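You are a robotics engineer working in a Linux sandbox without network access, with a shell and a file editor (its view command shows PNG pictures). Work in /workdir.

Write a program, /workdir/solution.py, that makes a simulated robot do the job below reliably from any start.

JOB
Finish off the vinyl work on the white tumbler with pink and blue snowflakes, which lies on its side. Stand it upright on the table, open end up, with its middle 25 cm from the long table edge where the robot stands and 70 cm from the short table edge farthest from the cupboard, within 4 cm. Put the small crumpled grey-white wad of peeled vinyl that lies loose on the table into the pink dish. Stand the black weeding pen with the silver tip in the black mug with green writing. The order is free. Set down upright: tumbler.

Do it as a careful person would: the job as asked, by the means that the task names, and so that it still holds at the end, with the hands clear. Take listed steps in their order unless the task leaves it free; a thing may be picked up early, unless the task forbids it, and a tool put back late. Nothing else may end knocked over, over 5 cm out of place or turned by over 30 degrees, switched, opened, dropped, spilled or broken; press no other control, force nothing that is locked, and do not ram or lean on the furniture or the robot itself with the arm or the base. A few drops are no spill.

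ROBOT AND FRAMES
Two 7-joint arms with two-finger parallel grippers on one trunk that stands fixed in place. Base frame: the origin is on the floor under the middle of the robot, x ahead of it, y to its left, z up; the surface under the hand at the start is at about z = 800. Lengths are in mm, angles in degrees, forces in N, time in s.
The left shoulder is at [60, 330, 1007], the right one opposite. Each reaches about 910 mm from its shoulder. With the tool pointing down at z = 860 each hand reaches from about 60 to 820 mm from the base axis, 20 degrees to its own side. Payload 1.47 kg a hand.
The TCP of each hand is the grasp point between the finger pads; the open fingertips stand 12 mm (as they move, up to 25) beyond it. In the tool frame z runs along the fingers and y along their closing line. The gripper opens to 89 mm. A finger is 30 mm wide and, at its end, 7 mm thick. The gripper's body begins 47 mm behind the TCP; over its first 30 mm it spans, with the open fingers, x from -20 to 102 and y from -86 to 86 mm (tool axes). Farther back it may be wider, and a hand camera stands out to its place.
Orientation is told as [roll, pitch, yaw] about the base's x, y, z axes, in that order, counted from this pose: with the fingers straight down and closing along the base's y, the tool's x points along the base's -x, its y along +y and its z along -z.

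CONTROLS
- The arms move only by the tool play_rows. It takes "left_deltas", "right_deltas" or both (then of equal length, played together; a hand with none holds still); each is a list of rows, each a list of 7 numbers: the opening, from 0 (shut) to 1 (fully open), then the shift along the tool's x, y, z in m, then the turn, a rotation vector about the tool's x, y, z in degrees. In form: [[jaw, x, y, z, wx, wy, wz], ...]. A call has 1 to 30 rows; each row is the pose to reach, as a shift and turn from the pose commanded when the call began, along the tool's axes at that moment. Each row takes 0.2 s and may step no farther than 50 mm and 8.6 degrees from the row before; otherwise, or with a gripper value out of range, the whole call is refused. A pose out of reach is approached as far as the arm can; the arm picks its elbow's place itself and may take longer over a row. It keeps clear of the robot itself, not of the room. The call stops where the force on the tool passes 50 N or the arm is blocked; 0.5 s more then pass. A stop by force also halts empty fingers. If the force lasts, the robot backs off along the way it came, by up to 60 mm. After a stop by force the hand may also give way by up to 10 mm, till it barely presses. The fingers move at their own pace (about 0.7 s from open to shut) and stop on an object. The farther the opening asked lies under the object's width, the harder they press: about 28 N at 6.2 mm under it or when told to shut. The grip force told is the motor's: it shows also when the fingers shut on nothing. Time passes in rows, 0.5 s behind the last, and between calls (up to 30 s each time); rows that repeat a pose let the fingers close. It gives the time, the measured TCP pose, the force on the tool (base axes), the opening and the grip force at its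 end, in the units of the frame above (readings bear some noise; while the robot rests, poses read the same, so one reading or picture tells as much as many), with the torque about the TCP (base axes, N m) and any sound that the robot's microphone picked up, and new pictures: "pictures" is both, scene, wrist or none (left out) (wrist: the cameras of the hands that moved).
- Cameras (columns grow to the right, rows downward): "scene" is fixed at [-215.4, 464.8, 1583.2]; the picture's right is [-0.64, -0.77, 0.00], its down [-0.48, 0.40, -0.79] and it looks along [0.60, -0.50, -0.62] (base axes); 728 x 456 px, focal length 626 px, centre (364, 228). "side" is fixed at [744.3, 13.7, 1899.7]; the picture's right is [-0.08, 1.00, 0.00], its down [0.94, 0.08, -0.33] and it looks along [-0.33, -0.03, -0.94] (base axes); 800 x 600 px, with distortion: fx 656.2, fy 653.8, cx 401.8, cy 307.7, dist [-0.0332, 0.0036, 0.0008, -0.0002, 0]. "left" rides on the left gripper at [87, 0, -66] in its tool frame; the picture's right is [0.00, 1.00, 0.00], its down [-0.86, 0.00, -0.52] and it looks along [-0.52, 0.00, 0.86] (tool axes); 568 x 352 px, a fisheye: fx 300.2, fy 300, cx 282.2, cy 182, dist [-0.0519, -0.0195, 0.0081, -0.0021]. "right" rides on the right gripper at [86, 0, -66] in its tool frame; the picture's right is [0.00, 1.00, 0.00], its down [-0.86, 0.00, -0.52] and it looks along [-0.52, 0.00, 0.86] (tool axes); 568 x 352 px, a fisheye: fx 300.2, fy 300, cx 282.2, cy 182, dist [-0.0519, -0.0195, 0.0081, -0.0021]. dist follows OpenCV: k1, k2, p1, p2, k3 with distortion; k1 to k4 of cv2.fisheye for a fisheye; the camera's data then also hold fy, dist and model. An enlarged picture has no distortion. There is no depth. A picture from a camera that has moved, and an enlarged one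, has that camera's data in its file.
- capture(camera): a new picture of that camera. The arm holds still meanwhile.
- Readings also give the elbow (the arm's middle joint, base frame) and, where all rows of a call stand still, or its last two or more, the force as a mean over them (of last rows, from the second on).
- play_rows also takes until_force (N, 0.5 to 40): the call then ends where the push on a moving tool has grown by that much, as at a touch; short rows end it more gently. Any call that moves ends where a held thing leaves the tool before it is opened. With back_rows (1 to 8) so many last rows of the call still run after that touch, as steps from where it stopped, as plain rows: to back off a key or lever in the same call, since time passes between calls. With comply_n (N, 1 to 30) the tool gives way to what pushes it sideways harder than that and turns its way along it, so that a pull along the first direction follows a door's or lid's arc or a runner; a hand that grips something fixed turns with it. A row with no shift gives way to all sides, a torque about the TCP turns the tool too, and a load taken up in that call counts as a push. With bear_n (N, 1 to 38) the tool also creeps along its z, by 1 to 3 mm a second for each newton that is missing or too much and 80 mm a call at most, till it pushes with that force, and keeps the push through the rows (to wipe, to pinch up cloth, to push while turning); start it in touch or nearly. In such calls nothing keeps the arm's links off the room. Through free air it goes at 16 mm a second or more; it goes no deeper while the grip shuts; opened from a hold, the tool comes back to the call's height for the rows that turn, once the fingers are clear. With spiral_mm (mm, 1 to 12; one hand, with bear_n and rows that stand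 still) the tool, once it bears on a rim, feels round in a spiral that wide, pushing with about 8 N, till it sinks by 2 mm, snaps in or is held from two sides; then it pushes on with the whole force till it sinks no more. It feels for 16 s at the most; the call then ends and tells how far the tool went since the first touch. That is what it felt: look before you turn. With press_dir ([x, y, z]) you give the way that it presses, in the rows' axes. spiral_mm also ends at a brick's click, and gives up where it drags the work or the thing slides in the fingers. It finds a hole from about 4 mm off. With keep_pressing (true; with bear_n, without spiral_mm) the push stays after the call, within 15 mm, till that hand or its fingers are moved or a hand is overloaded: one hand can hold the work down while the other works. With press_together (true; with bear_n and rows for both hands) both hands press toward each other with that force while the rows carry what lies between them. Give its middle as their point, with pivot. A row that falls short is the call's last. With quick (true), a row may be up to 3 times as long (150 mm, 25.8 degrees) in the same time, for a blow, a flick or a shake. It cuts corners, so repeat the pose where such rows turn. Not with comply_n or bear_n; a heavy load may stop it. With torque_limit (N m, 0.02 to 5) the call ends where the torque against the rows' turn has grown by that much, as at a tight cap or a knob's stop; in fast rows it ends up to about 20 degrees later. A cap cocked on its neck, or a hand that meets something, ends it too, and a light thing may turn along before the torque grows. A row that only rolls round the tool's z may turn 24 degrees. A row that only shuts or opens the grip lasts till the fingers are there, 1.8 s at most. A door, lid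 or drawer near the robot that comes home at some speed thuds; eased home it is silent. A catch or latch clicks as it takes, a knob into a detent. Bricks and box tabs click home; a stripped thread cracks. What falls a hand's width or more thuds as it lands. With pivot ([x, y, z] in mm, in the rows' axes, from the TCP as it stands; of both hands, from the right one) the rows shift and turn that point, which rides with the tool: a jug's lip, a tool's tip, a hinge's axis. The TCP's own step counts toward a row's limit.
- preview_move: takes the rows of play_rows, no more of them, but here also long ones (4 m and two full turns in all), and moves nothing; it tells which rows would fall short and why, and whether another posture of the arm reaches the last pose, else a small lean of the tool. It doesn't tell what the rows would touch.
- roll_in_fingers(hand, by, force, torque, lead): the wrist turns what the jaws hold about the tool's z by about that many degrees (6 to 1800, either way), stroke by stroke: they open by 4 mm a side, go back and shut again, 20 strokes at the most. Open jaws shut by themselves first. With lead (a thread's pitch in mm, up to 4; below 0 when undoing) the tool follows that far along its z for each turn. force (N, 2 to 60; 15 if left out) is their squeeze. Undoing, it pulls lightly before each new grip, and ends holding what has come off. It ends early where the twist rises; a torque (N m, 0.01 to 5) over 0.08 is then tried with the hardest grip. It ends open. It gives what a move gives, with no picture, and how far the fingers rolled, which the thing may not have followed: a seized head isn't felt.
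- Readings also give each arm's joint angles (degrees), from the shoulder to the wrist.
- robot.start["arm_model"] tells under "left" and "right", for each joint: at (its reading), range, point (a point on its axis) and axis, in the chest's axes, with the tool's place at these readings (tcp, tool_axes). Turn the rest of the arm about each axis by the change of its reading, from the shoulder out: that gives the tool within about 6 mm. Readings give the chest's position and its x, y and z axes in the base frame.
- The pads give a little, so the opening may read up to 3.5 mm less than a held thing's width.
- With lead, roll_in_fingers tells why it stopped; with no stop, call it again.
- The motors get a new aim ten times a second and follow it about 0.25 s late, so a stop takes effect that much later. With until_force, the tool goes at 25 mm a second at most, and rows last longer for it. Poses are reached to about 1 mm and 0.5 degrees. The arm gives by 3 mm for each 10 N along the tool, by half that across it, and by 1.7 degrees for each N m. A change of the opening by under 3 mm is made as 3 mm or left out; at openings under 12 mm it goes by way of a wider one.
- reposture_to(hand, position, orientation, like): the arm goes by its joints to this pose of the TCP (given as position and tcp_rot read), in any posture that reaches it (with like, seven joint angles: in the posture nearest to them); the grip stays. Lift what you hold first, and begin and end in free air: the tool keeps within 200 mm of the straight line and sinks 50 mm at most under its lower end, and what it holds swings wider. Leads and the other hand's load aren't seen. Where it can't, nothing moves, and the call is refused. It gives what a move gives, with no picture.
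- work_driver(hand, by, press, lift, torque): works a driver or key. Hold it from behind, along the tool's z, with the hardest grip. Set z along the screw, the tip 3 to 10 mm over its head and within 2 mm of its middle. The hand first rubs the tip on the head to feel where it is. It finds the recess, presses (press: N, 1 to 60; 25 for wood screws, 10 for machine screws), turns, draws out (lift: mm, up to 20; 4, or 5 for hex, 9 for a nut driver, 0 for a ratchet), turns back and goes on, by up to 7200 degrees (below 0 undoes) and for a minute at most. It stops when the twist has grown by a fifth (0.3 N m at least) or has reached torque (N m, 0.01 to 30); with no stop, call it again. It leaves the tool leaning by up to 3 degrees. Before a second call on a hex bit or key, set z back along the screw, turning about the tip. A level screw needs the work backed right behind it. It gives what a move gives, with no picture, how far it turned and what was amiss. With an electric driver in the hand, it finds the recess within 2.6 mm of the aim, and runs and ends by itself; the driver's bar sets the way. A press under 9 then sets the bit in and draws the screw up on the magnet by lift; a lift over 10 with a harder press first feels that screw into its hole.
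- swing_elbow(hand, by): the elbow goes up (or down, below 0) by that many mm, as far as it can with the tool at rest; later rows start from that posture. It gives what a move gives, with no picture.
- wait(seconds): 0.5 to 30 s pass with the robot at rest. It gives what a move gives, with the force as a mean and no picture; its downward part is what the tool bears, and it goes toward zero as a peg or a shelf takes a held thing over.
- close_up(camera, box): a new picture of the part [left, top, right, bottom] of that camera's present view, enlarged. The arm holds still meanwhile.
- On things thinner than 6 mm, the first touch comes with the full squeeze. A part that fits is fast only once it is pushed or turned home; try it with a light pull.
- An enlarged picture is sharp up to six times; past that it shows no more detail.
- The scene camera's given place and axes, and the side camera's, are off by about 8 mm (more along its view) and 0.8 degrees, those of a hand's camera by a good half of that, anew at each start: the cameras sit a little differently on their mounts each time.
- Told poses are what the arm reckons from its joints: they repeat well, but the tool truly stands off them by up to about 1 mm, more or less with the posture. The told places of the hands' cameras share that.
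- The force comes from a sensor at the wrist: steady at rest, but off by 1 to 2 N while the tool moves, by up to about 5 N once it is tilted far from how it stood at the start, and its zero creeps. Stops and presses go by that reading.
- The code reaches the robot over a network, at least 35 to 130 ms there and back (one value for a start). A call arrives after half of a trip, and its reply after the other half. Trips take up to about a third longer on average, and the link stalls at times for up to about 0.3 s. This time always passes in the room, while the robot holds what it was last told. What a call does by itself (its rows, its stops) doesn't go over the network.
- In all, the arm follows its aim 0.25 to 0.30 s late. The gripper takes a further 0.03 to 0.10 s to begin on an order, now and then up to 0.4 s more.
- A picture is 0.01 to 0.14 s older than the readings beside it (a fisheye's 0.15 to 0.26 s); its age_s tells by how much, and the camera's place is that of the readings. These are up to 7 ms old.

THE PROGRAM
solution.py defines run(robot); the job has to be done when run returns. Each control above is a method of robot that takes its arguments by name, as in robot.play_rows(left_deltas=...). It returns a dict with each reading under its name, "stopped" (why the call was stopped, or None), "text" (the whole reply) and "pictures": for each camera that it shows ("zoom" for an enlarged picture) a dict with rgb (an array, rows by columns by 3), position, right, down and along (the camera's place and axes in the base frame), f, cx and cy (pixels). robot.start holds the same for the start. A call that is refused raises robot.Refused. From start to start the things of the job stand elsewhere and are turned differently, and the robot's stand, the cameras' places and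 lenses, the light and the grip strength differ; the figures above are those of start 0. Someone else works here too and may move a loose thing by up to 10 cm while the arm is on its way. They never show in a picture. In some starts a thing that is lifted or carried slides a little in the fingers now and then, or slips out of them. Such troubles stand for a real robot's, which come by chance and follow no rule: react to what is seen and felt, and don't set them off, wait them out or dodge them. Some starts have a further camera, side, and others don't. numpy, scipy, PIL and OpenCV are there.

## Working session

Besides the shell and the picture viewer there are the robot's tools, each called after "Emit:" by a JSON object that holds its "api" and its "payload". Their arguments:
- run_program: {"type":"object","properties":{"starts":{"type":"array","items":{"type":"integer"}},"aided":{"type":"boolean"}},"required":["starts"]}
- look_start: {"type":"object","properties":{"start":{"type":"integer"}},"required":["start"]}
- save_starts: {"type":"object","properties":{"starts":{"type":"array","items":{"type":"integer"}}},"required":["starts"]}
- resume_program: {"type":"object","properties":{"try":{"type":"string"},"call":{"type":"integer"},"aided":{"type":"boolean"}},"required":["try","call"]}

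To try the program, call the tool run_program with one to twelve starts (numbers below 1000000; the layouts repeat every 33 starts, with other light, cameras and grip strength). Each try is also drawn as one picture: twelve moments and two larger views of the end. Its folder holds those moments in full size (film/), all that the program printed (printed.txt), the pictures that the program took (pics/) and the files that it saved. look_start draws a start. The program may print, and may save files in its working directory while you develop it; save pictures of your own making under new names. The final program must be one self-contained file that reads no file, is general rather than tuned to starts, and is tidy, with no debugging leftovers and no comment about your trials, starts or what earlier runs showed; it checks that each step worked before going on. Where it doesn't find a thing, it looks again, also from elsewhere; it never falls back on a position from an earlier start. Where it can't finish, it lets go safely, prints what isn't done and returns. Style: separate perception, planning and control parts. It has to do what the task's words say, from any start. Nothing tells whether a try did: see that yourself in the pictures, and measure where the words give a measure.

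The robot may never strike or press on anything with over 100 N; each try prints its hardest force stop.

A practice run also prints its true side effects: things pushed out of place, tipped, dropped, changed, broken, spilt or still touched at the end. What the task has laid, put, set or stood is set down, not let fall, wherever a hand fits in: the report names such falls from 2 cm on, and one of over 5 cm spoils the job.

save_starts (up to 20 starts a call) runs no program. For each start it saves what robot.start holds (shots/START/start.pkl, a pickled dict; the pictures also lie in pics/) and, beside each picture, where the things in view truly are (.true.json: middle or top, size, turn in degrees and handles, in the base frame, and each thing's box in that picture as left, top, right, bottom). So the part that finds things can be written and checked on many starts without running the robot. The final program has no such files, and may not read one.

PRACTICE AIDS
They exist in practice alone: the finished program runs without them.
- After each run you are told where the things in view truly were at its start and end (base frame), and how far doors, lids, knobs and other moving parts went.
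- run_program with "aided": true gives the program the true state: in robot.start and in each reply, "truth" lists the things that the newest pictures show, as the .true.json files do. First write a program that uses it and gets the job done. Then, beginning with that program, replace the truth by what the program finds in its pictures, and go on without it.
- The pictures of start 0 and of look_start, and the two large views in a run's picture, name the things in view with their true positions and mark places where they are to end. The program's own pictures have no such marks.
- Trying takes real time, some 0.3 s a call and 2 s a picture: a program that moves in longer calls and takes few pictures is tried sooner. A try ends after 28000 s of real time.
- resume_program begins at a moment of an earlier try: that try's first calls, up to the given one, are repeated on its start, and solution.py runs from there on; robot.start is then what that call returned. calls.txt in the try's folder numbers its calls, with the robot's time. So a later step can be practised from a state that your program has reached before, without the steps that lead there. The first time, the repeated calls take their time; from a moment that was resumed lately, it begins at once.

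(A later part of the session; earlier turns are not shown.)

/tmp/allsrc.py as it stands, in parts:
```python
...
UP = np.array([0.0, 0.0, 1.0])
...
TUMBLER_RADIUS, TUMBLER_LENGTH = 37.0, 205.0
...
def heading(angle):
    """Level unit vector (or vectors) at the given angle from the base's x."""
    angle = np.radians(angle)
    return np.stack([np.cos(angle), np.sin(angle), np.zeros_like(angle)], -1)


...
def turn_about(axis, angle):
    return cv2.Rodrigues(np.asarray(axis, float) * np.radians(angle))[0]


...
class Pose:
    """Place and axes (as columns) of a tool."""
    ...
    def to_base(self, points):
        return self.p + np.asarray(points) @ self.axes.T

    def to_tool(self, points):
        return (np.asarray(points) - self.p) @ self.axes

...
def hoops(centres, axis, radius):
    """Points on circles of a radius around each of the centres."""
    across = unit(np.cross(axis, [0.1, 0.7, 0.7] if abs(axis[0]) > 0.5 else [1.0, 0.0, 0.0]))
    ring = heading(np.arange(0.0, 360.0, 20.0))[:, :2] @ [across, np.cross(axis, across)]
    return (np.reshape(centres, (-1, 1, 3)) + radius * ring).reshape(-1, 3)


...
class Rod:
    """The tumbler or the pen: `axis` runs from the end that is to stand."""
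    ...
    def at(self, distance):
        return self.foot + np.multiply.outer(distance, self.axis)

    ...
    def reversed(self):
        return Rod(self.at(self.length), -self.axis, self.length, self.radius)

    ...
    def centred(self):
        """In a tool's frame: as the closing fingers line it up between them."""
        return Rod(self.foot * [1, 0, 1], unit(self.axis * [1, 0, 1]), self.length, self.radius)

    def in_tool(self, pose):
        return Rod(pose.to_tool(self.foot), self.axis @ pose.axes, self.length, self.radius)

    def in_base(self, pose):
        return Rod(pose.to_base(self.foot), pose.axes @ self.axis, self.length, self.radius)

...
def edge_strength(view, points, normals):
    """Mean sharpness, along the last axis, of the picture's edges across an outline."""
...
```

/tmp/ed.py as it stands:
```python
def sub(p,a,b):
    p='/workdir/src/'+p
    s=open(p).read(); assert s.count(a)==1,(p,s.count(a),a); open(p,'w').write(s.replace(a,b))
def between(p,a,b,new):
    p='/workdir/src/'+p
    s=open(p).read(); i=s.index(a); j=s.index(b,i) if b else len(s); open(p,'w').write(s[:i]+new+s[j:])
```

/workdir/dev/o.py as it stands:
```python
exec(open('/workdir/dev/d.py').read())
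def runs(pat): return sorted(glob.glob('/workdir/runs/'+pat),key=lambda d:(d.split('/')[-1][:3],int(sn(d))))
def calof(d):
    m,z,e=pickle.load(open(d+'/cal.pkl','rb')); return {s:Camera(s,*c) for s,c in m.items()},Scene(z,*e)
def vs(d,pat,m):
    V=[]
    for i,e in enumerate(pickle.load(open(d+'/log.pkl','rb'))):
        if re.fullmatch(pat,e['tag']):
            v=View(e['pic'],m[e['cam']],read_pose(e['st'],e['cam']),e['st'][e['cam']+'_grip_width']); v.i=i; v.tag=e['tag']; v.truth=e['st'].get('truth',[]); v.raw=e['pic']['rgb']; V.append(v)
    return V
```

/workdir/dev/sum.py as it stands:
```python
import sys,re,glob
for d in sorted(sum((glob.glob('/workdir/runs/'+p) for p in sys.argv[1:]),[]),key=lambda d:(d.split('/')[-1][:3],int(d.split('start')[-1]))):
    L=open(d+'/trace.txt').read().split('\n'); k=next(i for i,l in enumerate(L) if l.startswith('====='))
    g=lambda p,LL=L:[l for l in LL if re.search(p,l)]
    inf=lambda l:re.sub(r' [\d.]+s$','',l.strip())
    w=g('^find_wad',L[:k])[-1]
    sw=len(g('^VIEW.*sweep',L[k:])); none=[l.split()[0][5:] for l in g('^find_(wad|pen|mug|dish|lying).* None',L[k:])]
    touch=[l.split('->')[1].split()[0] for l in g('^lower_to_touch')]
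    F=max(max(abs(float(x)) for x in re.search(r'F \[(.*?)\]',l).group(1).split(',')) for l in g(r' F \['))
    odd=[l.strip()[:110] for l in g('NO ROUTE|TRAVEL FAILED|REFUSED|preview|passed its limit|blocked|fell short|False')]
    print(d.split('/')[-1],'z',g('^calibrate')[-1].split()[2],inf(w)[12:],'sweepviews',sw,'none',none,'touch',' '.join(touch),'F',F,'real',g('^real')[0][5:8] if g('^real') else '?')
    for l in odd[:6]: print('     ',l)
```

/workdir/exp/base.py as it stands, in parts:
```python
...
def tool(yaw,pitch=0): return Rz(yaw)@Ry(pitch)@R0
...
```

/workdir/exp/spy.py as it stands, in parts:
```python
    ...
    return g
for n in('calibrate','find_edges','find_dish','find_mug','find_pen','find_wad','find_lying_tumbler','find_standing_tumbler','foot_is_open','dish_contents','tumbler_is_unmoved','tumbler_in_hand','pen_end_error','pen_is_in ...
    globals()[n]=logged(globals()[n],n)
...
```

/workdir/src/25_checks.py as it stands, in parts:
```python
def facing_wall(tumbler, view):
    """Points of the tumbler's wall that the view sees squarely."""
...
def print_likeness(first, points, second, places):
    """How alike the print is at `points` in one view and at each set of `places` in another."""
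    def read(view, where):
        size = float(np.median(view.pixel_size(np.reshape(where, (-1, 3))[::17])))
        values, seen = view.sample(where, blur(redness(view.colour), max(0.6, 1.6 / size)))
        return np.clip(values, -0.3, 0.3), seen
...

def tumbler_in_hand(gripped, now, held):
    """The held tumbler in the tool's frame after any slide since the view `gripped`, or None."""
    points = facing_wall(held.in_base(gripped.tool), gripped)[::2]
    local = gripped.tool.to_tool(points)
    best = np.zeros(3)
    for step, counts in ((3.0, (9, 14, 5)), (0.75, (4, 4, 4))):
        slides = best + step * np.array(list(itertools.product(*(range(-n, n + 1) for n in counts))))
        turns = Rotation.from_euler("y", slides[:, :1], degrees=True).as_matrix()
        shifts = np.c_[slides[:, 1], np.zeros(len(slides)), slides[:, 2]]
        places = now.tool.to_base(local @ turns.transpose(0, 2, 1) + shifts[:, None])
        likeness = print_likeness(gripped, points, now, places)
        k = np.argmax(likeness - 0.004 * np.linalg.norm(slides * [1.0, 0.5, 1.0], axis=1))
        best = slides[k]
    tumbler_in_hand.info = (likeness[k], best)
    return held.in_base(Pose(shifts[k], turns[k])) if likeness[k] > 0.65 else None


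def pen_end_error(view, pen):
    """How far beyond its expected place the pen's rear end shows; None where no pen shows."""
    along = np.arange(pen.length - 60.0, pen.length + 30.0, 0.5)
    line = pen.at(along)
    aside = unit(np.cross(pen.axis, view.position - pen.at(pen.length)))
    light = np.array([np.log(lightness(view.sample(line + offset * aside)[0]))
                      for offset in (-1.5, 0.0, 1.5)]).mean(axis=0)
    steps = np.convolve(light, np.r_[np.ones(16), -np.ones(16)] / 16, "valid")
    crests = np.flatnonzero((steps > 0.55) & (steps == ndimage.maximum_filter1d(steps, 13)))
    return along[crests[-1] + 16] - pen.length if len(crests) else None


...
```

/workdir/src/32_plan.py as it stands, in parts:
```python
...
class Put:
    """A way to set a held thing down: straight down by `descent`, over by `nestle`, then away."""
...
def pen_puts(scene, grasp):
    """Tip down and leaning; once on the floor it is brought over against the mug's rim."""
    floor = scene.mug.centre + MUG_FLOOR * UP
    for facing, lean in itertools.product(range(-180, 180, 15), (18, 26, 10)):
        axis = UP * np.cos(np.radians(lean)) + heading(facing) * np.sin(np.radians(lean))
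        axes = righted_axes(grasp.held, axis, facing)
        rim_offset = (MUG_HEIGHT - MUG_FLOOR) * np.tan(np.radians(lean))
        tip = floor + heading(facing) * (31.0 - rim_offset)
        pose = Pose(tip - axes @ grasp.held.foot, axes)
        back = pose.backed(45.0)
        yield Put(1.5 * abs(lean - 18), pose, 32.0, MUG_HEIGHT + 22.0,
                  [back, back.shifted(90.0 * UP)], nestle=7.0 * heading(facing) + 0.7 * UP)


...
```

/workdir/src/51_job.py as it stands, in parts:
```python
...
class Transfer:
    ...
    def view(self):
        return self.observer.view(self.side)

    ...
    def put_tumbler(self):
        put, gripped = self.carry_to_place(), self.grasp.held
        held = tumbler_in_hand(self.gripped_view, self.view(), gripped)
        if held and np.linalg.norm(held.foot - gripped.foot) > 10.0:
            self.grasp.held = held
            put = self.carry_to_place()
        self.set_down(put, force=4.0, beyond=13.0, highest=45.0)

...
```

View /workdir/dev/a.png

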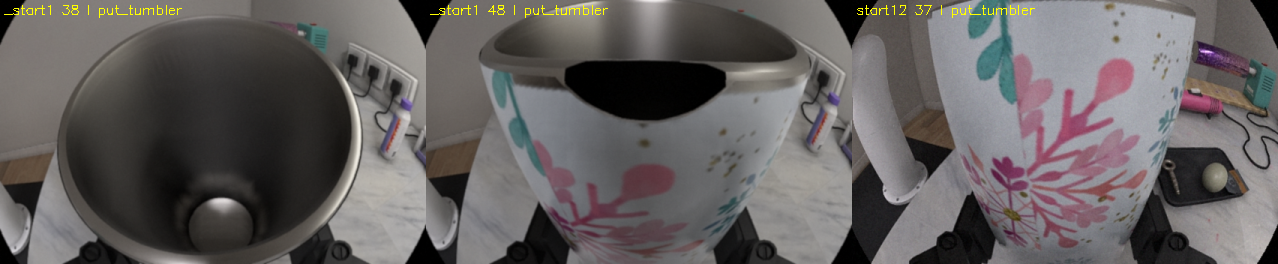

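```bash
cd /workdir && python3 - <<'E'
exec(open('dev/ed.py').read())
between('25_checks.py','def tumbler_in_hand(','def pen_end_error','''def after_slides(points, slides):
    """Points in a tool's frame after each slide: a turn about y and shifts along x and z."""
    turns = Rotation.from_euler("y", slides[:, :1], degrees=True).as_matrix()
    shifts = np.c_[slides[:, 1], np.zeros(len(slides)), slides[:, 2]]
    return points @ turns.transpose(0, 2, 1) + shifts[:, None]


def slide_by_print(gripped, now, held):
    """A small slide of the held tumbler since the view `gripped`, or None."""
    points = facing_wall(held.in_base(gripped.tool), gripped)[::2]
    best = np.zeros(3)
    for step in (3.0, 0.75):
        slides = best + step * np.array(list(itertools.product(range(-4, 5), repeat=3)))
        places = now.tool.to_base(after_slides(gripped.tool.to_tool(points), slides))
        likeness = print_likeness(gripped, points, now, places)
        best = slides[np.argmax(likeness - 0.004 * np.linalg.norm(slides, axis=1))]
    slide_by_print.info = (likeness.max(), best)
    return best if likeness.max() > 0.83 else None


def slide_by_mouth(view, held):
    """A slide that has brought the held tumbler's steel rim into view, or None."""
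    slides = np.array(list(itertools.product(
        np.arange(-15.0, 30.0, 1.0), np.arange(-54.0, 10.0, 1.5), np.arange(-9.0, 22.0, 1.5))))
    sharpness = 0.0
    for depth, radius in ((0.0, TUMBLER_RADIUS - 3.0), (2.0, TUMBLER_RADIUS)):
        ring, wider = (view.tool.to_base(after_slides(
            hoops(held.at(held.length - depth), held.axis, each), slides))
            for each in (radius, radius + 1.0))
        sharpness += edge_strength(view, ring, wider - ring)
    slide_by_mouth.info = (sharpness.max(), slides[np.argmax(sharpness)])
    return slides[np.argmax(sharpness)] if sharpness.max() > 1.85 else None


def tumbler_in_hand(gripped, now, held):
    """The held tumbler in the tool's frame after any slide since the view `gripped`."""
    slide = slide_by_print(gripped, now, held)
    if slide is None:
        slide = slide_by_mouth(now, held)
    if slide is None:
        return held
    turn, along, out = slide
    return held.in_base(Pose(np.array([along, 0.0, out]), turn_about([0, 1, 0], turn)))


''')
sub('51_job.py','if held and np.linalg.norm(held.foot - gripped.foot) > 10.0:','if np.linalg.norm(held.foot - gripped.foot) > 10.0:')
sub('32_plan.py','itertools.product(range(-180, 180, 15), (18, 26, 10))','itertools.product(range(-180, 180, 15), (10, 18, 26))')
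sub('32_plan.py','yield Put(1.5 * abs(lean - 18), pose','yield Put(2.0 * (lean - 10), pose')
E
sed -i "s/'tumbler_in_hand',/'tumbler_in_hand','slide_by_print','slide_by_mouth',/" exp/spy.py
cat > dev/x1.py <<'E'
exec(open('/workdir/dev/o.py').read())
import sys,time
for d in runs('015_start*')+runs('011_start*')+runs('012_*'):
    m,sc=calof(d)
    V=vs(d,'take|put_tumbler',m)
    for j,n in enumerate(V):
        if n.tag!='put_tumbler': continue
        g=V[j-1]
        T=[t for t in g.truth if t['name']=='snowflake tumbler'][0]
        T2=[t for t in n.truth if t['name']=='snowflake tumbler'][0]
        ax=heading(T['yaw']+90) if T['tilt']>45 else UP; c=np.array(T['centre'],float)
        held=Rod(c-102.5*ax,ax,205.,37.).in_tool(g.tool)
        if held.axis[0]<0: held=held.reversed()
        held=held.centred(); t=time.time()
        slide_by_print(g,n,held); slide_by_mouth(n,held); h=tumbler_in_hand(g,n,held)
        print(d[-8:],(n.tool.to_tool(T2['centre'])-held.centre).round(0),T2['tilt'],'%.2f %s'%slide_by_print.info,'%.2f %s'%slide_by_mouth.info,(h.centre-held.centre).round(0),'%.1f'%(time.time()-t),sep=' | ')
E
python3 dev/x1.py
```

```text
_start10 | [-0.  0.  3.] | 3 | 0.89 [ 1.5  -3.    0.75] | 1.63 [  3.  -25.5   0. ] | [-3.  0.  1.] | 1.0
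_start11 | [-7.  0.  4.] | 5 | 0.91 [ 6.   -6.    0.75] | 2.03 [ 8.  -7.5  7.5] | [-5.  0.  2.] | 0.8
_start12 | [-1.  0. -1.] | 0 | 0.93 [ 0.    0.   -0.75] | 1.71 [13.  -7.5 -4.5] | [ 0.  0. -1.] | 0.8
_start13 | [-34.   0.   1.] | 5 | 0.71 [ 9.75 -6.75  1.5 ] | 2.18 [ -3.  -36.    4.5] | [-36.   0.   4.] | 1.4
_start14 | [0. 0. 0.] | 0 | 0.97 [ 0.   -0.75  0.  ] | 1.54 [ 20.  -13.5  21. ] | [-1.  0.  0.] | 0.7
_start15 | [ 0. -0.  0.] | 0 | 0.95 [ 0.75 -0.75 -1.5 ] | 1.58 [ 16.  -27.   19.5] | [-1.  0. -1.] | 0.8
1_start0 | [-4. -1.  0.] | 1 | 0.92 [ 3. -3.  0.] | 1.58 [ 21.  -10.5  21. ] | [-3.  0.  0.] | 0.8
1_start1 | [-15.   2.  24.] | 21 | 0.50 [ 5.25 -2.25 -3.  ] | 2.16 [ 15.  -19.5   9. ] | [-18.   0.  10.] | 1.3
1_start1 | [-0.  0.  0.] | 0 | 0.99 [0. 0. 0.] | 2.61 [-11.  -25.5  15. ] | [0. 0. 0.] | 0.8
1_start2 | [ 1. -0.  0.] | 0 | 0.96 [ 0.   -0.75 -0.75] | 1.76 [1. 0. 0.] | [-1.  0. -1.] | 0.6
1_start3 | [ 1. -0.  0.] | 0 | 0.94 [ 0.  -1.5  0. ] | 1.53 [  1.  -22.5  -6. ] | [-2.  0.  0.] | 0.6
1_start4 | [-1. -0. -1.] | 0 | 0.96 [0. 0. 0.] | 1.54 [ 17.  -12.   19.5] | [0. 0. 0.] | 0.8
1_start5 | [-0.  0.  1.] | 0 | 0.93 [ 1.5   1.5  -0.75] | 1.46 [16. -9. 21.] | [ 2.  0. -1.] | 0.8
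2_start4 | [-1.  0. -0.] | 0 | 0.95 [ 0.   -0.75  0.  ] | 1.45 [ 10.  -10.5   1.5] | [-1.  0.  0.] | 0.7
2_start5 | [-0.  0. -0.] | 0 | 0.93 [ 0.   0.  -1.5] | 1.42 [ 15. -12.  21.] | [ 0.  0. -2.] | 0.8
2_start6 | [-1.  0.  0.] | 0 | 0.96 [ 0.75 -1.5   0.  ] | 1.67 [16.  -1.5  0. ] | [-1.  0.  0.] | 0.8
2_start7 | [1. 1. 0.] | 0 | 0.94 [ 0.75 -0.75 -0.75] | 1.48 [ -1.  -46.5   1.5] | [-1.  0. -1.] | 0.8
2_start8 | [ 1.  0. -0.] | 0 | 0.90 [ 0.   -0.75 -0.75] | 1.76 [ 13.  -13.5  -7.5] | [-1.  0. -1.] | 0.8
2_start9 | [-0.  0. -1.] | 1 | 0.96 [ 0.75 -1.5   0.75] | 1.43 [  7.  -33.    7.5] | [-1.  0.  1.] | 0.7
```

```bash
cd /workdir && cat src/*.py exp/spy.py > solution.py; python3 -c "import solution"
```

```text
(no output)
```

Emit:
{"api": "run_program", "payload": {"starts": [16,17,18,19,20,21,22], "aided": true}}

```text
start 16: the program ran to its end; ended at 521 s after 374 calls; force stops 0; side effects: none; picture: runs/016_start16/film.png
truly, at the start (base frame, mm): snowflake tumbler middle [688.0, 113.0, 837.0], turned -112.0 degrees; vinyl wad middle [416.0, -9.0, 806.0], turned -23.0 degrees; scrap dish middle [581.0, -162.0, 815.0], turned -151.0 degrees; weeding pen middle [298.0, -41.0, 807.0], turned -90.0 degrees; steel mug middle [393.0, -186.0, 844.0], turned -36.0 degrees; weeding pen button middle [365.0, -40.0, 806.0], slid to -0.0 (shut 0.0, open 5.0); vinyl overhang middle [592.0, 151.0, 836.0], its own corners [[587.0, 152.0, 800.0], [588.0, 152.0, 800.0], [596.0, 149.0, 800.0], [596.0, 149.0, 800.0]], 39% lying open; vinyl wad middle [568.0, -170.0, 811.0], turned -151.0 degrees; tumbler cradle middle [595.0, -320.0, 821.0], turned -90.0 degrees
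truly, at the end (base frame, mm): snowflake tumbler middle [480.0, 251.0, 902.0], turned -145.0 degrees; craft table top [680.0, 100.0, 800.0], turned -90.0 degrees; vinyl wad middle [594.0, -148.0, 810.0], turned -16.0 degrees; scrap dish middle [583.0, -159.0, 815.0], turned -148.0 degrees; weeding pen middle [383.0, -205.0, 876.0], turned 177.0 degrees; steel mug middle [389.0, -194.0, 844.0], turned -40.0 degrees; epoxy cup middle [535.0, 600.0, 831.0], turned -90.0 degrees; resin ball middle [552.0, 429.0, 823.0], turned -90.0 degrees; vinyl squeegee middle [540.0, -451.0, 805.0], turned -82.0 degrees; epoxy brush middle [515.0, 790.0, 804.0], turned -87.0 degrees; paint brush middle [595.0, -530.0, 804.0], turned -2.0 degrees; microfibre cloth middle [593.0, -658.0, 803.0], its own corners [[516.0, -583.0, 803.0], [520.0, -730.0, 805.0], [667.0, -730.0, 804.0], [663.0, -583.0, 803.0]], 100% lying open; weeding pen button middle [377.0, -218.0, 941.0], slid to -0.0 (shut 0.0, open 5.0); eye bolt middle [600.0, 434.0, 808.0], turned 100.0 degrees
truly, parts that move: weeding pen button slides from 0 (shut) to 5 (open) mm: -0 at the start, -0 to -0 on the way, -0 at the end; heat gun switch turns from -12 (shut) to 12 (open) degrees: -12 at the start, -12 to -12 on the way, -12 at the end; kitchen scale tare button slides from 0 (shut) to 2 (open) mm: -0 at the start, -0 to -0 on the way, -0 at the end
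Setback: the wad slipped out of the fingers
Setback: the fingers did not close on the wad
Setback: the tumbler slipped out of the fingers
Setback: the tumbler slipped out of the fingers
Done: put the wad of vinyl into the pink dish
Done: stand the weeding pen in the black mug
Done: stand the tumbler upright at its place

start 17: the program ran to its end; ended at 362 s after 266 calls; force stops 0; side effects: none; picture: runs/016_start17/film.png
truly, at the start (base frame, mm): snowflake tumbler middle [638.0, 163.0, 837.0], turned -112.0 degrees; craft table top [630.0, 150.0, 800.0], turned -90.0 degrees; vinyl wad middle [277.0, 204.0, 806.0], turned -47.0 degrees; scrap dish middle [416.0, 33.0, 815.0], turned 46.0 degrees; weeding pen middle [248.0, 9.0, 807.0], turned -90.0 degrees; steel mug middle [469.0, -137.0, 844.0], turned 86.0 degrees; vinyl wad middle [426.0, 44.0, 811.0], turned 46.0 degrees; weeding pen button middle [315.0, 10.0, 806.0], slid to -0.0 (shut 0.0, open 5.0); vinyl overhang middle [542.0, 201.0, 836.0], its own corners [[538.0, 202.0, 800.0], [538.0, 202.0, 800.0], [546.0, 199.0, 800.0], [546.0, 199.0, 800.0]], 39% lying open; tumbler cradle middle [545.0, -270.0, 821.0], turned -90.0 degrees; blank tumbler middle [695.0, -275.0, 902.0], turned -90.0 degrees; resin ball middle [502.0, 479.0, 823.0], turned -90.0 degrees
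truly, at the end (base frame, mm): snowflake tumbler middle [431.0, 297.0, 903.0], turned -17.0 degrees; craft table top [630.0, 150.0, 800.0], turned -90.0 degrees; vinyl wad middle [407.0, 18.0, 810.0], turned -16.0 degrees; scrap dish middle [416.0, 33.0, 815.0], turned 46.0 degrees; weeding pen middle [485.0, -140.0, 874.0], turned 28.0 degrees; steel mug middle [471.0, -137.0, 844.0], turned 87.0 degrees; epoxy cup middle [485.0, 650.0, 831.0], turned -90.0 degrees; resin ball middle [502.0, 479.0, 823.0], turned -90.0 degrees; microfibre cloth middle [543.0, -608.0, 803.0], its own corners [[466.0, -533.0, 803.0], [470.0, -680.0, 805.0], [617.0, -680.0, 804.0], [613.0, -533.0, 803.0]], 100% lying open; eye bolt middle [550.0, 484.0, 808.0], turned 100.0 degrees; long vinyl strip middle [461.0, 315.0, 877.0], its own corners [[467.0, 298.0, 926.0], [451.0, 328.0, 815.0], [447.0, 331.0, 816.0], [467.0, 303.0, 927.0]], 21% lying open; paint brush middle [545.0, -480.0, 804.0], turned -2.0 degrees; vinyl squeegee middle [490.0, -401.0, 805.0], turned -82.0 degrees; resin ball middle [620.0, 473.0, 826.0], turned -90.0 degrees; tool tray middle [609.0, 504.0, 804.0], turned -77.0 degrees; heat gun middle [613.0, 735.0, 827.0], turned -90.0 degrees
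truly, parts that move: weeding pen button slides from 0 (shut) to 5 (open) mm: -0 at the start, -0 to -0 on the way, -0 at the end; UV lamp key slides from 0 (shut) to 2 (open) mm: -0 at the start, -0 to -0 on the way, -0 at the end; heat gun switch turns from -12 (shut) to 12 (open) degrees: -12 at the start, -12 to -12 on the way, -12 at the end; kitchen scale tare button slides from 0 (shut) to 2 (open) mm: -0 at the start, -0 to -0 on the way, -0 at the end
Setback: the fingers did not close on the pen
Setback: the pen slipped out of the fingers
Done: put the wad of vinyl into the pink dish
Done: stand the weeding pen in the black mug
Done: stand the tumbler upright at its place

start 18: the program ran to its end; ended at 400 s after 303 calls; force stops 1, the hardest at 50 N; side effects: none; picture: runs/016_start18/film.png
truly, at the start (base frame, mm): snowflake tumbler middle [638.0, 113.0, 837.0], turned -111.0 degrees; craft table top [630.0, 100.0, 800.0], turned -90.0 degrees; vinyl wad middle [492.0, -61.0, 806.0], turned -145.0 degrees; scrap dish middle [424.0, -178.0, 815.0], turned -60.0 degrees; weeding pen middle [248.0, -41.0, 807.0], turned -90.0 degrees; steel mug middle [241.0, -259.0, 844.0], turned -114.0 degrees; vinyl overhang middle [542.0, 151.0, 836.0], its own corners [[537.0, 152.0, 800.0], [537.0, 152.0, 800.0], [546.0, 149.0, 800.0], [546.0, 149.0, 800.0]], 39% lying open; vinyl wad middle [432.0, -191.0, 811.0], turned -60.0 degrees
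truly, at the end (base frame, mm): snowflake tumbler middle [428.0, 256.0, 904.0], turned 1.0 degrees; craft table top [630.0, 100.0, 800.0], turned -90.0 degrees; vinyl wad middle [418.0, -169.0, 810.0], turned -180.0 degrees; scrap dish middle [424.0, -178.0, 815.0], turned -60.0 degrees; weeding pen middle [262.0, -301.0, 875.0], turned -138.0 degrees; steel mug middle [244.0, -265.0, 844.0], turned -116.0 degrees; epoxy cup middle [485.0, 600.0, 831.0], turned -90.0 degrees; weeding pen button middle [266.0, -314.0, 941.0], slid to -0.0 (shut 0.0, open 5.0); resin ball middle [502.0, 429.0, 823.0], turned -90.0 degrees; paint brush middle [545.0, -530.0, 804.0], turned -2.0 degrees; microfibre cloth middle [543.0, -657.0, 803.0], its own corners [[466.0, -583.0, 803.0], [470.0, -730.0, 805.0], [617.0, -730.0, 804.0], [613.0, -583.0, 803.0]], 100% lying open; vinyl squeegee middle [490.0, -451.0, 805.0], turned -82.0 degrees; epoxy brush middle [465.0, 790.0, 804.0], turned -87.0 degrees; heat gun switch middle [639.0, 685.0, 857.0], turned to -12.0 degrees (shut -12.0, open 12.0); eye bolt middle [550.0, 434.0, 808.0], turned 100.0 degrees; heat gun middle [613.0, 685.0, 827.0], turned -90.0 degrees
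truly, parts that move: UV lamp key slides from 0 (shut) to 2 (open) mm: -0 at the start, -0 to -0 on the way, -0 at the end; heat gun switch turns from -12 (shut) to 12 (open) degrees: -12 at the start, -12 to -12 on the way, -12 at the end; weeding pen button slides from 0 (shut) to 5 (open) mm: -0 at the start, -0 to -0 on the way, -0 at the end; kitchen scale tare button slides from 0 (shut) to 2 (open) mm: -0 at the start, -0 to -0 on the way, -0 at the end
Setback: the fingers did not close on the wad
Setback: the wad slipped out of the fingers
Setback: the fingers did not close on the wad
Done: put the wad of vinyl into the pink dish
Done: stand the weeding pen in the black mug
Done: stand the tumbler upright at its place

start 19: the program ran to its end; ended at 349 s after 245 calls; force stops 0; side effects: none; picture: runs/016_start19/film.png
truly, at the start (base frame, mm): snowflake tumbler middle [638.0, 63.0, 837.0], turned -111.0 degrees; craft table top [630.0, 50.0, 800.0], turned -90.0 degrees; vinyl wad middle [349.0, 11.0, 806.0], turned 124.0 degrees; scrap dish middle [520.0, -216.0, 815.0], turned 129.0 degrees; weeding pen middle [248.0, -91.0, 807.0], turned -90.0 degrees; steel mug middle [236.0, -374.0, 844.0], turned -126.0 degrees; epoxy cup middle [485.0, 550.0, 831.0], turned -90.0 degrees; resin ball middle [502.0, 379.0, 823.0], turned -90.0 degrees; heat gun switch middle [639.0, 635.0, 857.0], turned to -12.0 degrees (shut -12.0, open 12.0); epoxy brush middle [465.0, 740.0, 804.0], turned -87.0 degrees; heat gun middle [613.0, 635.0, 827.0], turned -90.0 degrees; eye bolt middle [550.0, 384.0, 808.0], turned 100.0 degrees; tool tray middle [609.0, 404.0, 804.0], turned -77.0 degrees; resin ball middle [620.0, 373.0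, 826.0], turned -90.0 degrees; weeding pen button middle [315.0, -90.0, 806.0], slid to -0.0 (shut 0.0, open 5.0); vinyl wad middle [510.0, -205.0, 811.0], turned 129.0 degrees
truly, at the end (base frame, mm): snowflake tumbler middle [429.0, 201.0, 903.0], turned -20.0 degrees; craft table top [630.0, 50.0, 800.0], turned -90.0 degrees; vinyl wad middle [530.0, -235.0, 810.0], turned 175.0 degrees; scrap dish middle [520.0, -216.0, 815.0], turned 129.0 degrees; weeding pen middle [233.0, -416.0, 875.0], turned 175.0 degrees; steel mug middle [234.0, -381.0, 844.0], turned -129.0 degrees; weeding pen button middle [226.0, -428.0, 941.0], slid to -0.0 (shut 0.0, open 5.0); epoxy cup middle [485.0, 550.0, 831.0], turned -90.0 degrees; vinyl squeegee middle [490.0, -501.0, 805.0], turned -82.0 degrees; epoxy brush middle [465.0, 740.0, 804.0], turned -87.0 degrees; paint brush middle [545.0, -580.0, 804.0], turned -2.0 degrees; microfibre cloth middle [543.0, -707.0, 803.0], its own corners [[466.0, -633.0, 803.0], [470.0, -780.0, 805.0], [617.0, -780.0, 804.0], [613.0, -633.0, 803.0]], 100% lying open; heat gun switch middle [639.0, 635.0, 857.0], turned to -12.0 degrees (shut -12.0, open 12.0); resin ball middle [502.0, 379.0, 823.0], turned -90.0 degrees; heat gun middle [613.0, 635.0, 827.0], turned -90.0 degrees; eye bolt middle [550.0, 384.0, 808.0], turned 100.0 degrees
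truly, parts that move: heat gun switch turns from -12 (shut) to 12 (open) degrees: -12 at the start, -12 to -12 on the way, -12 at the end; weeding pen button slides from 0 (shut) to 5 (open) mm: -0 at the start, -0 to -0 on the way, -0 at the end; kitchen scale tare button slides from 0 (shut) to 2 (open) mm: -0 at the start, -0 to -0 on the way, -0 at the end; UV lamp key slides from 0 (shut) to 2 (open) mm: -0 at the start, -0 to -0 on the way, -0 at the end
Setback: the fingers did not close on the wad
Done: put the wad of vinyl into the pink dish
Done: stand the weeding pen in the black mug
Done: stand the tumbler upright at its place

start 20: the program ran to its end; ended at 383 s after 273 calls; force stops 0; side effects: none; picture: runs/016_start20/film.png
truly, at the start (base frame, mm): snowflake tumbler middle [638.0, 113.0, 837.0], turned -111.0 degrees; craft table top [630.0, 100.0, 800.0], turned -90.0 degrees; vinyl wad middle [371.0, 15.0, 806.0], turned -48.0 degrees; scrap dish middle [550.0, -74.0, 815.0], turned 49.0 degrees; weeding pen middle [248.0, -41.0, 807.0], turned -90.0 degrees; steel mug middle [293.0, -221.0, 844.0], turned -41.0 degrees; weeding pen button middle [315.0, -40.0, 806.0], slid to -0.0 (shut 0.0, open 5.0); vinyl wad middle [560.0, -63.0, 811.0], turned 49.0 degrees; vinyl overhang middle [542.0, 151.0, 836.0], its own corners [[537.0, 152.0, 800.0], [537.0, 152.0, 800.0], [546.0, 149.0, 800.0], [546.0, 149.0, 800.0]], 39% lying open; tumbler cradle middle [545.0, -320.0, 821.0], turned -90.0 degrees
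truly, at the end (base frame, mm): snowflake tumbler middle [430.0, 252.0, 903.0], turned -15.0 degrees; craft table top [630.0, 100.0, 800.0], turned -90.0 degrees; vinyl wad middle [544.0, -92.0, 810.0], turned -17.0 degrees; scrap dish middle [550.0, -74.0, 815.0], turned 49.0 degrees; weeding pen middle [287.0, -234.0, 875.0], turned 165.0 degrees; steel mug middle [292.0, -223.0, 844.0], turned -40.0 degrees; epoxy cup middle [485.0, 600.0, 831.0], turned -90.0 degrees; resin ball middle [502.0, 429.0, 823.0], turned -90.0 degrees; paint brush middle [545.0, -530.0, 804.0], turned -2.0 degrees; microfibre cloth middle [543.0, -657.0, 803.0], its own corners [[466.0, -583.0, 803.0], [470.0, -730.0, 805.0], [617.0, -730.0, 804.0], [613.0, -583.0, 803.0]], 100% lying open; vinyl squeegee middle [490.0, -451.0, 805.0], turned -82.0 degrees; epoxy brush middle [465.0, 790.0, 804.0], turned -87.0 degrees; weeding pen button middle [279.0, -249.0, 940.0], slid to -0.0 (shut 0.0, open 5.0); heat gun switch middle [639.0, 685.0, 857.0], turned to -12.0 degrees (shut -12.0, open 12.0); eye bolt middle [550.0, 434.0, 808.0], turned 100.0 degrees; heat gun middle [613.0, 685.0, 827.0], turned -90.0 degrees
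truly, parts that move: weeding pen button slides from 0 (shut) to 5 (open) mm: -0 at the start, -0 to -0 on the way, -0 at the end; UV lamp key slides from 0 (shut) to 2 (open) mm: -0 at the start, -0 to -0 on the way, -0 at the end; heat gun switch turns from -12 (shut) to 12 (open) degrees: -12 at the start, -12 to -12 on the way, -12 at the end; kitchen scale tare button slides from 0 (shut) to 2 (open) mm: -0 at the start, -0 to -0 on the way, -0 at the end
Setback: the tumbler slipped out of the fingers
Done: put the wad of vinyl into the pink dish
Done: stand the weeding pen in the black mug
Done: stand the tumbler upright at its place

start 21: the program ran to its end; ended at 444 s after 302 calls; force stops 0; side effects: none; picture: runs/016_start21/film.png
truly, at the start (base frame, mm): snowflake tumbler middle [638.0, 113.0, 837.0], turned -112.0 degrees; craft table top [630.0, 100.0, 800.0], turned -90.0 degrees; vinyl wad middle [377.0, 70.0, 806.0], turned 173.0 degrees; scrap dish middle [545.0, -89.0, 815.0], turned -8.0 degrees; weeding pen middle [248.0, -41.0, 807.0], turned -90.0 degrees; steel mug middle [222.0, -196.0, 844.0], turned -18.0 degrees; vinyl wad middle [560.0, -91.0, 811.0], turned -8.0 degrees; tumbler cradle middle [545.0, -320.0, 821.0], turned -90.0 degrees; vinyl overhang middle [542.0, 151.0, 836.0], its own corners [[537.0, 152.0, 800.0], [538.0, 152.0, 800.0], [546.0, 149.0, 800.0], [546.0, 149.0, 800.0]], 39% lying open
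truly, at the end (base frame, mm): snowflake tumbler middle [434.0, 242.0, 903.0], turned 14.0 degrees; craft table top [630.0, 100.0, 800.0], turned -90.0 degrees; vinyl wad middle [528.0, -89.0, 809.0], turned -119.0 degrees; scrap dish middle [545.0, -89.0, 815.0], turned -8.0 degrees; weeding pen middle [243.0, -212.0, 875.0], turned -120.0 degrees; steel mug middle [225.0, -201.0, 844.0], turned -17.0 degrees; epoxy cup middle [485.0, 600.0, 831.0], turned -90.0 degrees; resin ball middle [502.0, 429.0, 823.0], turned -90.0 degrees; paint brush middle [545.0, -530.0, 804.0], turned -2.0 degrees; microfibre cloth middle [543.0, -658.0, 803.0], its own corners [[466.0, -583.0, 803.0], [470.0, -730.0, 805.0], [617.0, -730.0, 804.0], [613.0, -583.0, 803.0]], 100% lying open; vinyl squeegee middle [490.0, -451.0, 805.0], turned -82.0 degrees; epoxy brush middle [465.0, 790.0, 804.0], turned -87.0 degrees; heat gun switch middle [639.0, 685.0, 857.0], turned to -12.0 degrees (shut -12.0, open 12.0); eye bolt middle [550.0, 434.0, 808.0], turned 100.0 degrees; heat gun middle [613.0, 685.0, 827.0], turned -90.0 degrees; weeding pen button middle [251.0, -224.0, 941.0], slid to -0.0 (shut 0.0, open 5.0)
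truly, parts that move: UV lamp key slides from 0 (shut) to 2 (open) mm: -0 at the start, -0 to -0 on the way, -0 at the end; heat gun switch turns from -12 (shut) to 12 (open) degrees: -12 at the start, -12 to -12 on the way, -12 at the end; weeding pen button slides from 0 (shut) to 5 (open) mm: -0 at the start, -0 to -0 on the way, -0 at the end; kitchen scale tare button slides from 0 (shut) to 2 (open) mm: -0 at the start, -0 to -0 on the way, -0 at the end
Setback: the wad slipped out of the fingers
Setback: the tumbler did not come down at its place
Done: put the wad of vinyl into the pink dish
Done: stand the weeding pen in the black mug
Done: stand the tumbler upright at its place

start 22: the program ran to its end; ended at 333 s after 231 calls; force stops 0; side effects: none; picture: runs/016_start22/film.png
truly, at the start (base frame, mm): snowflake tumbler middle [638.0, 63.0, 837.0], turned -112.0 degrees; craft table top [630.0, 50.0, 800.0], turned -90.0 degrees; vinyl wad middle [370.0, -71.0, 806.0], turned -116.0 degrees; scrap dish middle [565.0, -109.0, 815.0], turned -121.0 degrees; weeding pen middle [248.0, -91.0, 807.0], turned -90.0 degrees; steel mug middle [323.0, -293.0, 844.0], turned -4.0 degrees; vinyl overhang middle [542.0, 101.0, 836.0], its own corners [[537.0, 102.0, 800.0], [538.0, 102.0, 800.0], [546.0, 99.0, 800.0], [546.0, 99.0, 800.0]], 39% lying open; weeding pen button middle [315.0, -90.0, 806.0], slid to -0.0 (shut 0.0, open 5.0); resin ball middle [502.0, 379.0, 823.0], turned -90.0 degrees; vinyl wad middle [558.0, -122.0, 811.0], turned -121.0 degrees
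truly, at the end (base frame, mm): snowflake tumbler middle [428.0, 198.0, 903.0], turned -13.0 degrees; craft table top [630.0, 50.0, 800.0], turned -90.0 degrees; vinyl wad middle [570.0, -100.0, 810.0], turned -100.0 degrees; scrap dish middle [565.0, -109.0, 815.0], turned -121.0 degrees; weeding pen middle [291.0, -297.0, 876.0], turned 135.0 degrees; steel mug middle [314.0, -298.0, 844.0], turned -2.0 degrees; epoxy cup middle [485.0, 550.0, 831.0], turned -90.0 degrees; weeding pen button middle [279.0, -304.0, 941.0], slid to -0.0 (shut 0.0, open 5.0); epoxy brush middle [465.0, 740.0, 804.0], turned -87.0 degrees; vinyl squeegee middle [490.0, -501.0, 805.0], turned -82.0 degrees; paint brush middle [545.0, -580.0, 804.0], turned -2.0 degrees; microfibre cloth middle [543.0, -708.0, 803.0], its own corners [[466.0, -633.0, 803.0], [470.0, -780.0, 805.0], [617.0, -780.0, 804.0], [613.0, -633.0, 803.0]], 100% lying open; heat gun switch middle [639.0, 635.0, 857.0], turned to -12.0 degrees (shut -12.0, open 12.0); resin ball middle [502.0, 379.0, 823.0], turned -90.0 degrees; heat gun middle [613.0, 635.0, 827.0], turned -90.0 degrees; eye bolt middle [550.0, 384.0, 808.0], turned 100.0 degrees
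truly, parts that move: weeding pen button slides from 0 (shut) to 5 (open) mm: -0 at the start, -0 to -0 on the way, -0 at the end; heat gun switch turns from -12 (shut) to 12 (open) degrees: -12 at the start, -12 to -12 on the way, -12 at the end; UV lamp key slides from 0 (shut) to 2 (open) mm: -0 at the start, -0 to -0 on the way, -0 at the end
Done: put the wad of vinyl into the pink dish
Done: stand the weeding pen in the black mug
Done: stand the tumbler upright at its place
```

```bash
cd /workdir && python3 dev/sum.py '016_*' | grep -v foot_is_open; grep -n -B14 -A14 'passed its limit' runs/016_start18/trace.txt | cut -c1-210
```

```text
016_start16 z 799 [418.  -10.  805.2] (0.075 0.057) sweepviews 0 none ['wad'] touch -2.79 -2.39 -3.11 None -0.999 -0.832 36.8 2.65 F 3.1 real 697
      is_in_place wad -> False  6.6s
      is_in_place wad -> False  4.7s
      # 213 preview left hand would fall short: row 24, 25, 26 (row 24: the arm would meet the other arm; short by 1
      is_in_place tumbler -> False  8.1s
016_start17 z 800 [280.  204.  805.9] (0.077 0.046) sweepviews 0 none [] touch -2.65 None -1.06 -1.26 -1.16 -1.95 1.8 F 3.2 real 515
      pen_is_in_mug -> False (0.501 0.952)
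      is_in_place pen -> False  5.2s
016_start18 z 800 [492.  -60.  806.2] (0.071 0.029) sweepviews 0 none ['wad', 'wad', 'wad'] touch -2.18 -2.38 -2.58 -1.99 -0.783 -2.56 -2.48 None F 5.9 real 556
      # 79 115.8 play r 3 [495.7, -56.2, 835.3] F [0.0, -0.2, -1.8] w 0.0 22.5 stopped in row 2 (right hand): the fo
      is_in_place wad -> False  5.1s
      is_in_place wad -> False  4.9s
      mug_is_unmoved -> False
016_start19 z 801 [350.   12.  806.8] (0.083 0.058) sweepviews 0 none [] touch -2.09 -2.29 None -1.8 -1.09 3.12 F 3.2 real 522
      mug_is_unmoved -> False
016_start20 z 799 [372.   14.  805.5] (0.063 0.037) sweepviews 0 none [] touch -1.93 None -1.15 0.765 3.63 F 3.0 real 554
      # 139 preview left hand would fall short: row 17, 18, 19, 20, 21, 22, 23, 24, 25, 26 (row 17: the arm would me
      is_in_place tumbler -> False  10.4s
016_start21 z 799 [374.   70.  805.4] (0.079 0.075) sweepviews 0 none [] touch -2.18 -1.68 None -0.689 -1.38 None 3.4 -2.01 F 3.2 real 732
      is_in_place wad -> False  7.6s
      is_in_place tumbler -> False  4.2s
      mug_is_unmoved -> False
016_start22 z 799 [368.  -72.  805.4] (0.044 0.033) sweepviews 0 none [] touch -2.38 None -1.96 -3.01 -1.82 F 3.3 real 476
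      # 149 preview left hand would fall short: row 18, 19, 20, 21, 22, 23, 24, 25, 26, 27 (row 18: the arm would me
      mug_is_unmoved -> False
59-  # 68 100.1 play r 3 [489.1, -62.0, 890.9] F [0.1, 0.2, -0.4] w 37.5 0.2 
60-VIEW 18 right take bler[638,113,837]-111/90 wad[492,-61,806]-145/0 dish[424,-178,815]-60/0 pen[248,-41,807]-90/90 mug[241,-259,844]-114/0 wad[432,-191,811]-60/0
61-find_wad -> [491.9 -60.6 806.2] (0.095) 
62-confirm wad -> [1.5 1.  0. ]  
63-  # 70 101.1 play r 1 [491.9, -60.4, 891.6] F [0.0, -0.1, -0.2] w 37.5 0.1 
64-  # 71 104.1 play r 8 [491.7, -60.4, 832.3] F [0.1, 0.1, 0.1] w 37.5 0.1 
65-  # 72 107.9 play r 24 [493.0, -60.4, 824.8] F [0.2, 0.0, 0.2] w 37.5 0.1 stopped in row 16 (right hand): the force on the tool changed by as much as was asked; the
66-lower_to_touch right P[491.9 -60.6 827. ] x30 z0 t0 -> -2.18  5.8s
67-  # 73 108.7 play r 1 [492.9, -60.7, 825.7] F [0.1, 0.1, -0.2] w 37.5 0.0 
68-  # 74 109.7 play r 1 [493.0, -60.5, 826.9] F [0.2, 0.1, -0.2] w 22.7 0.1 
69-  # 75 110.5 play r 1 [492.9, -60.5, 825.9] F [0.0, 0.1, -0.1] w 19.7 0.1 
70-  # 76 111.8 play r 1 [493.0, -60.7, 826.7] F [0.0, 0.0, 0.0] w 15.7 0.2 
71-  # 77 113.2 play r 1 [493.1, -60.6, 827.2] F [-0.5, -0.3, 2.1] w 14.3 16.5 
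72-  # 78 114.6 play r 3 [493.1, -60.6, 826.3] F [-0.1, -0.1, -0.2] w 17.6 0.1 
73:  # 79 115.8 play r 3 [495.7, -56.2, 835.3] F [0.0, -0.2, -1.8] w 0.0 22.5 stopped in row 2 (right hand): the force on the tool passed its limit at 50 N (the reading
74-  # 80 117.4 play r 3 [496.3, -55.6, 836.6] F [0.1, 0.2, -0.2] w 38.1 0.1 
75-  # 81 118.8 play r 4 [491.4, -60.9, 891.7] F [0.0, -0.2, -0.5] w 38.1 0.0 
76-SETBACK Setback('the fingers did not close on the wad')
77-===== wad
78-  # 83 120.7 play r 5 [438.0, -171.5, 1001.4] F [0.0, -0.4, -0.3] w 38.1 0.1 
79-  # 84 122.3 play r 3 [438.3, -171.6, 1001.4] F [0.0, -0.2, -0.3] w 88.8 0.0 
80-VIEW 19 right wad/prepare/look_into_dish/dish/examine bler[638,113,837]-111/90 wad[486,-103,806]-146/0 dish[424,-178,815]-60/0 pen[248,-41,807]-90/90 mug[241,-259,844]-114/0 wad[432,-191,811]-60/0
81-VIEW 20 right wad/prepare/look_into_dish/dish/examine/zoom
82-find_dish -> [ 424.2 -177.8  800.2] (0.97) 
83-dish_contents -> (([ 432.2 -190.3  810.2]) ()) ((0.98 0) ()) 
84-  # 88 124.5 play r 5 [438.4, -172.7, 1111.3] F [-0.3, -0.3, -0.2] w 88.8 0.1 
85-  # 89 126.6 repo r 0 [478.3, -100.1, 1112.1] F [-0.2, -0.3, -0.5] w 88.8 0.0 
86-  # 91 128.1 play r 4 [478.0, -100.1, 984.2] F [0.2, -0.6, -0.9] w 88.8 0.0 
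87-VIEW 21 right prepare/wad/examine bler[638,113,837]-111/90 wad[486,-103,806]-146/0 dish[424,-178,815]-60/0 pen[248,-41,807]-90/90 mug[241,-259,844]-114/0 wad[432,-191,811]-60/0
```

```bash
cd /workdir && awk '/===== tumbler/{f=1} f' runs/016_start21/trace.txt | sed -n '22,75p' | cut -c1-190
```

```text
  # 204 298.2 play l 11 [642.2, 111.4, 840.9] F [-0.2, -0.4, 0.0] w 88.8 0.0 
VIEW 44 left take bler[638,113,837]-112/90 wad[528,-89,809]-119/121 dish[545,-89,815]-8/0 pen[243,-212,875]-120/169 mug[225,-201,844]-17/0 wad[560,-91,811]-8/0
tumbler_is_unmoved -> True  
  # 206 299.4 play l 1 [642.2, 111.3, 841.2] F [-0.3, -0.4, 0.0] w 80.8 0.1 
  # 207 300.8 play l 1 [642.2, 111.3, 841.2] F [-0.2, -0.3, 0.0] w 78.0 0.0 
  # 208 302.2 play l 1 [642.2, 111.3, 841.2] F [-0.2, -0.4, 0.0] w 74.0 0.0 
  # 209 303.6 play l 1 [642.2, 111.3, 841.2] F [0.1, -0.4, 0.0] w 73.6 5.0 
  # 210 304.9 play l 3 [642.2, 111.3, 841.2] F [-0.2, -0.4, -0.1] w 77.5 0.0 
  # 211 306.3 play l 3 [642.0, 110.9, 841.2] F [-0.1, 0.4, 0.0] w 73.6 19.6 
VIEW 45 left take bler[637,112,837]-112/90 wad[528,-89,809]-119/121 dish[545,-89,815]-8/0 pen[243,-212,875]-120/169 mug[225,-201,844]-17/0 wad[560,-91,811]-8/0
  # 213 307.7 play l 3 [641.7, 110.7, 871.2] F [-0.3, -0.3, -3.1] w 73.6 19.6 
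     IN tumbler [-4.5  0.5  4.6] tilt 90 z 829.0
  # 215 313.9 play l 25 [428.1, 242.4, 939.3] F [-0.2, 1.1, -2.2] w 73.6 20.3 
     IN tumbler [-6.6  0.9  8.2] tilt 8 z 825.0
carry_to_place -> Put P[427.4 242.5 909.1] x90 z90 t85 o88.8  27.2s
VIEW 46 left put_tumbler bler[429,250,932]-5/8 wad[528,-89,809]-119/121 dish[545,-89,815]-8/0 pen[243,-212,875]-120/169 mug[225,-201,844]-17/0 wad[560,-91,811]-8/0
slide_by_print -> None (0.724 [ 6.  -0.8  0. ]) 
slide_by_mouth -> [ -8.  -31.5  19.5] (2.51 [ -8.  -31.5  19.5]) 
tumbler_in_hand -> Rod[-38.9   0.   23.9] b0 z0.05  
  # 218 316.4 play l 5 [433.7, 222.4, 969.6] F [-0.3, 1.2, -2.1] w 73.6 19.7 
     IN tumbler [-14.    0.6   8. ] tilt 15 z 847.0
carry_to_place -> Put P[434.1 222.2 939.6] x-75 z105 t93 o88.8  7.5s
  # 219 317.7 play l 3 [434.0, 221.6, 953.6] F [-0.4, 1.3, -2.0] w 73.6 19.6 
     IN tumbler [-14.    0.2   7.9] tilt 15 z 831.0
  # 220 324.0 play l 28 [434.7, 222.0, 926.5] F [-0.3, 1.0, -1.8] w 73.6 19.2 
     IN tumbler [-13.9   0.8   8.4] tilt 15 z 804.0
lower_to_touch left P[434.1 222.2 939.6] x-75 z105 t93 -> None  23.2s
  # 221 335.5 play l 24 [622.2, 121.4, 883.3] F [-0.2, -0.4, -2.4] w 73.6 19.9 
     IN tumbler [-12.9   0.8  11.1] tilt 73 z 805.0
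  # 222 337.7 play l 8 [641.8, 111.8, 855.0] F [-0.7, 0.0, -0.8] w 73.6 19.9 
     IN tumbler [-12.5   0.8  10.3] tilt 85 z 797.0
  # 223 341.1 play l 19 [642.0, 110.9, 844.6] F [-0.1, -0.3, -1.8] w 73.6 20.2 stopped in row 14 (left hand): the force on the tool changed by as much as was asked; the 
     IN tumbler [-11.9   0.6   8.7] tilt 90 z 797.0
lower_to_touch left P[642.  110.9 841.2] x-21 z154 t5 -> 3.4  26.8s
  # 224 342.4 play l 3 [641.9, 110.9, 844.5] F [0.0, -0.5, -0.2] w 77.2 0.1 
  # 225 343.7 play l 3 [641.9, 110.9, 844.5] F [-0.1, -0.4, -0.2] w 81.2 0.1 
  # 226 345.1 play l 3 [641.9, 111.0, 844.5] F [0.0, -0.4, -0.2] w 88.8 0.0 
  # 227 346.4 play l 3 [641.9, 111.0, 844.5] F [-0.1, -0.5, -0.2] w 88.8 0.0 
  # 228 348.2 play l 6 [649.0, 107.5, 925.7] F [-0.2, -0.5, -0.6] w 88.8 0.0 
SETBACK Setback('the tumbler did not come down at its place')
  # 230 351.9 play l 10 [390.3, 256.9, 1153.4] F [-0.5, -0.2, -0.7] w 88.8 0.0 
VIEW 47 left check/tumbler/is_in_place bler[630,116,837]-112/90 wad[528,-89,809]-119/121 dish[545,-89,815]-8/0 pen[243,-212,875]-120/169 mug[225,-201,844]-17/0
VIEW 48 left check/tumbler/is_in_place/zoom
find_standing_tumbler -> None 0.263 
is_in_place tumbler -> False  4.2s
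===== tumbler
  # 234 355.0 play l 6 [565.1, 142.4, 1067.3] F [-0.3, -0.1, -0.8] w 88.8 0.1 
VIEW 49 left prepare/tumbler/examine bler[630,116,837]-112/90 wad[528,-89,809]-119/121 dish[545,-89,815]-8/0 pen[243,-212,875]-120/169 mug[225,-201,844]-17/0 wad[560,-91,811]-8/0
VIEW 50 left prepare/tumbler/examine/zoom
find_lying_tumbler -> Rod[622.5 118.2 836.4] b158 z0.00 (0.843 0.864 [619.5 121.6 858.6] 156 ..) 1.5s
  # 238 362.6 play l 20 [448.8, 224.9, 1007.5] F [-0.2, -0.4, -0.4] w 88.8 0.0 
  # 239 363.7 play l 2 [437.6, 232.3, 1003.0] F [-0.3, -0.4, -0.3] w 88.8 0.0 
VIEW 51 left tumbler/prepare/tell_ends_apart bler[630,116,837]-112/90 wad[528,-89,809]-119/121 dish[545,-89,815]-8/0 pen[243,-212,875]-120/169 mug[225,-201,844]-17/0 wad[560,-91,811]-8/0
VIEW 52 left tumbler/prepare/tell_ends_apart/zoom
```

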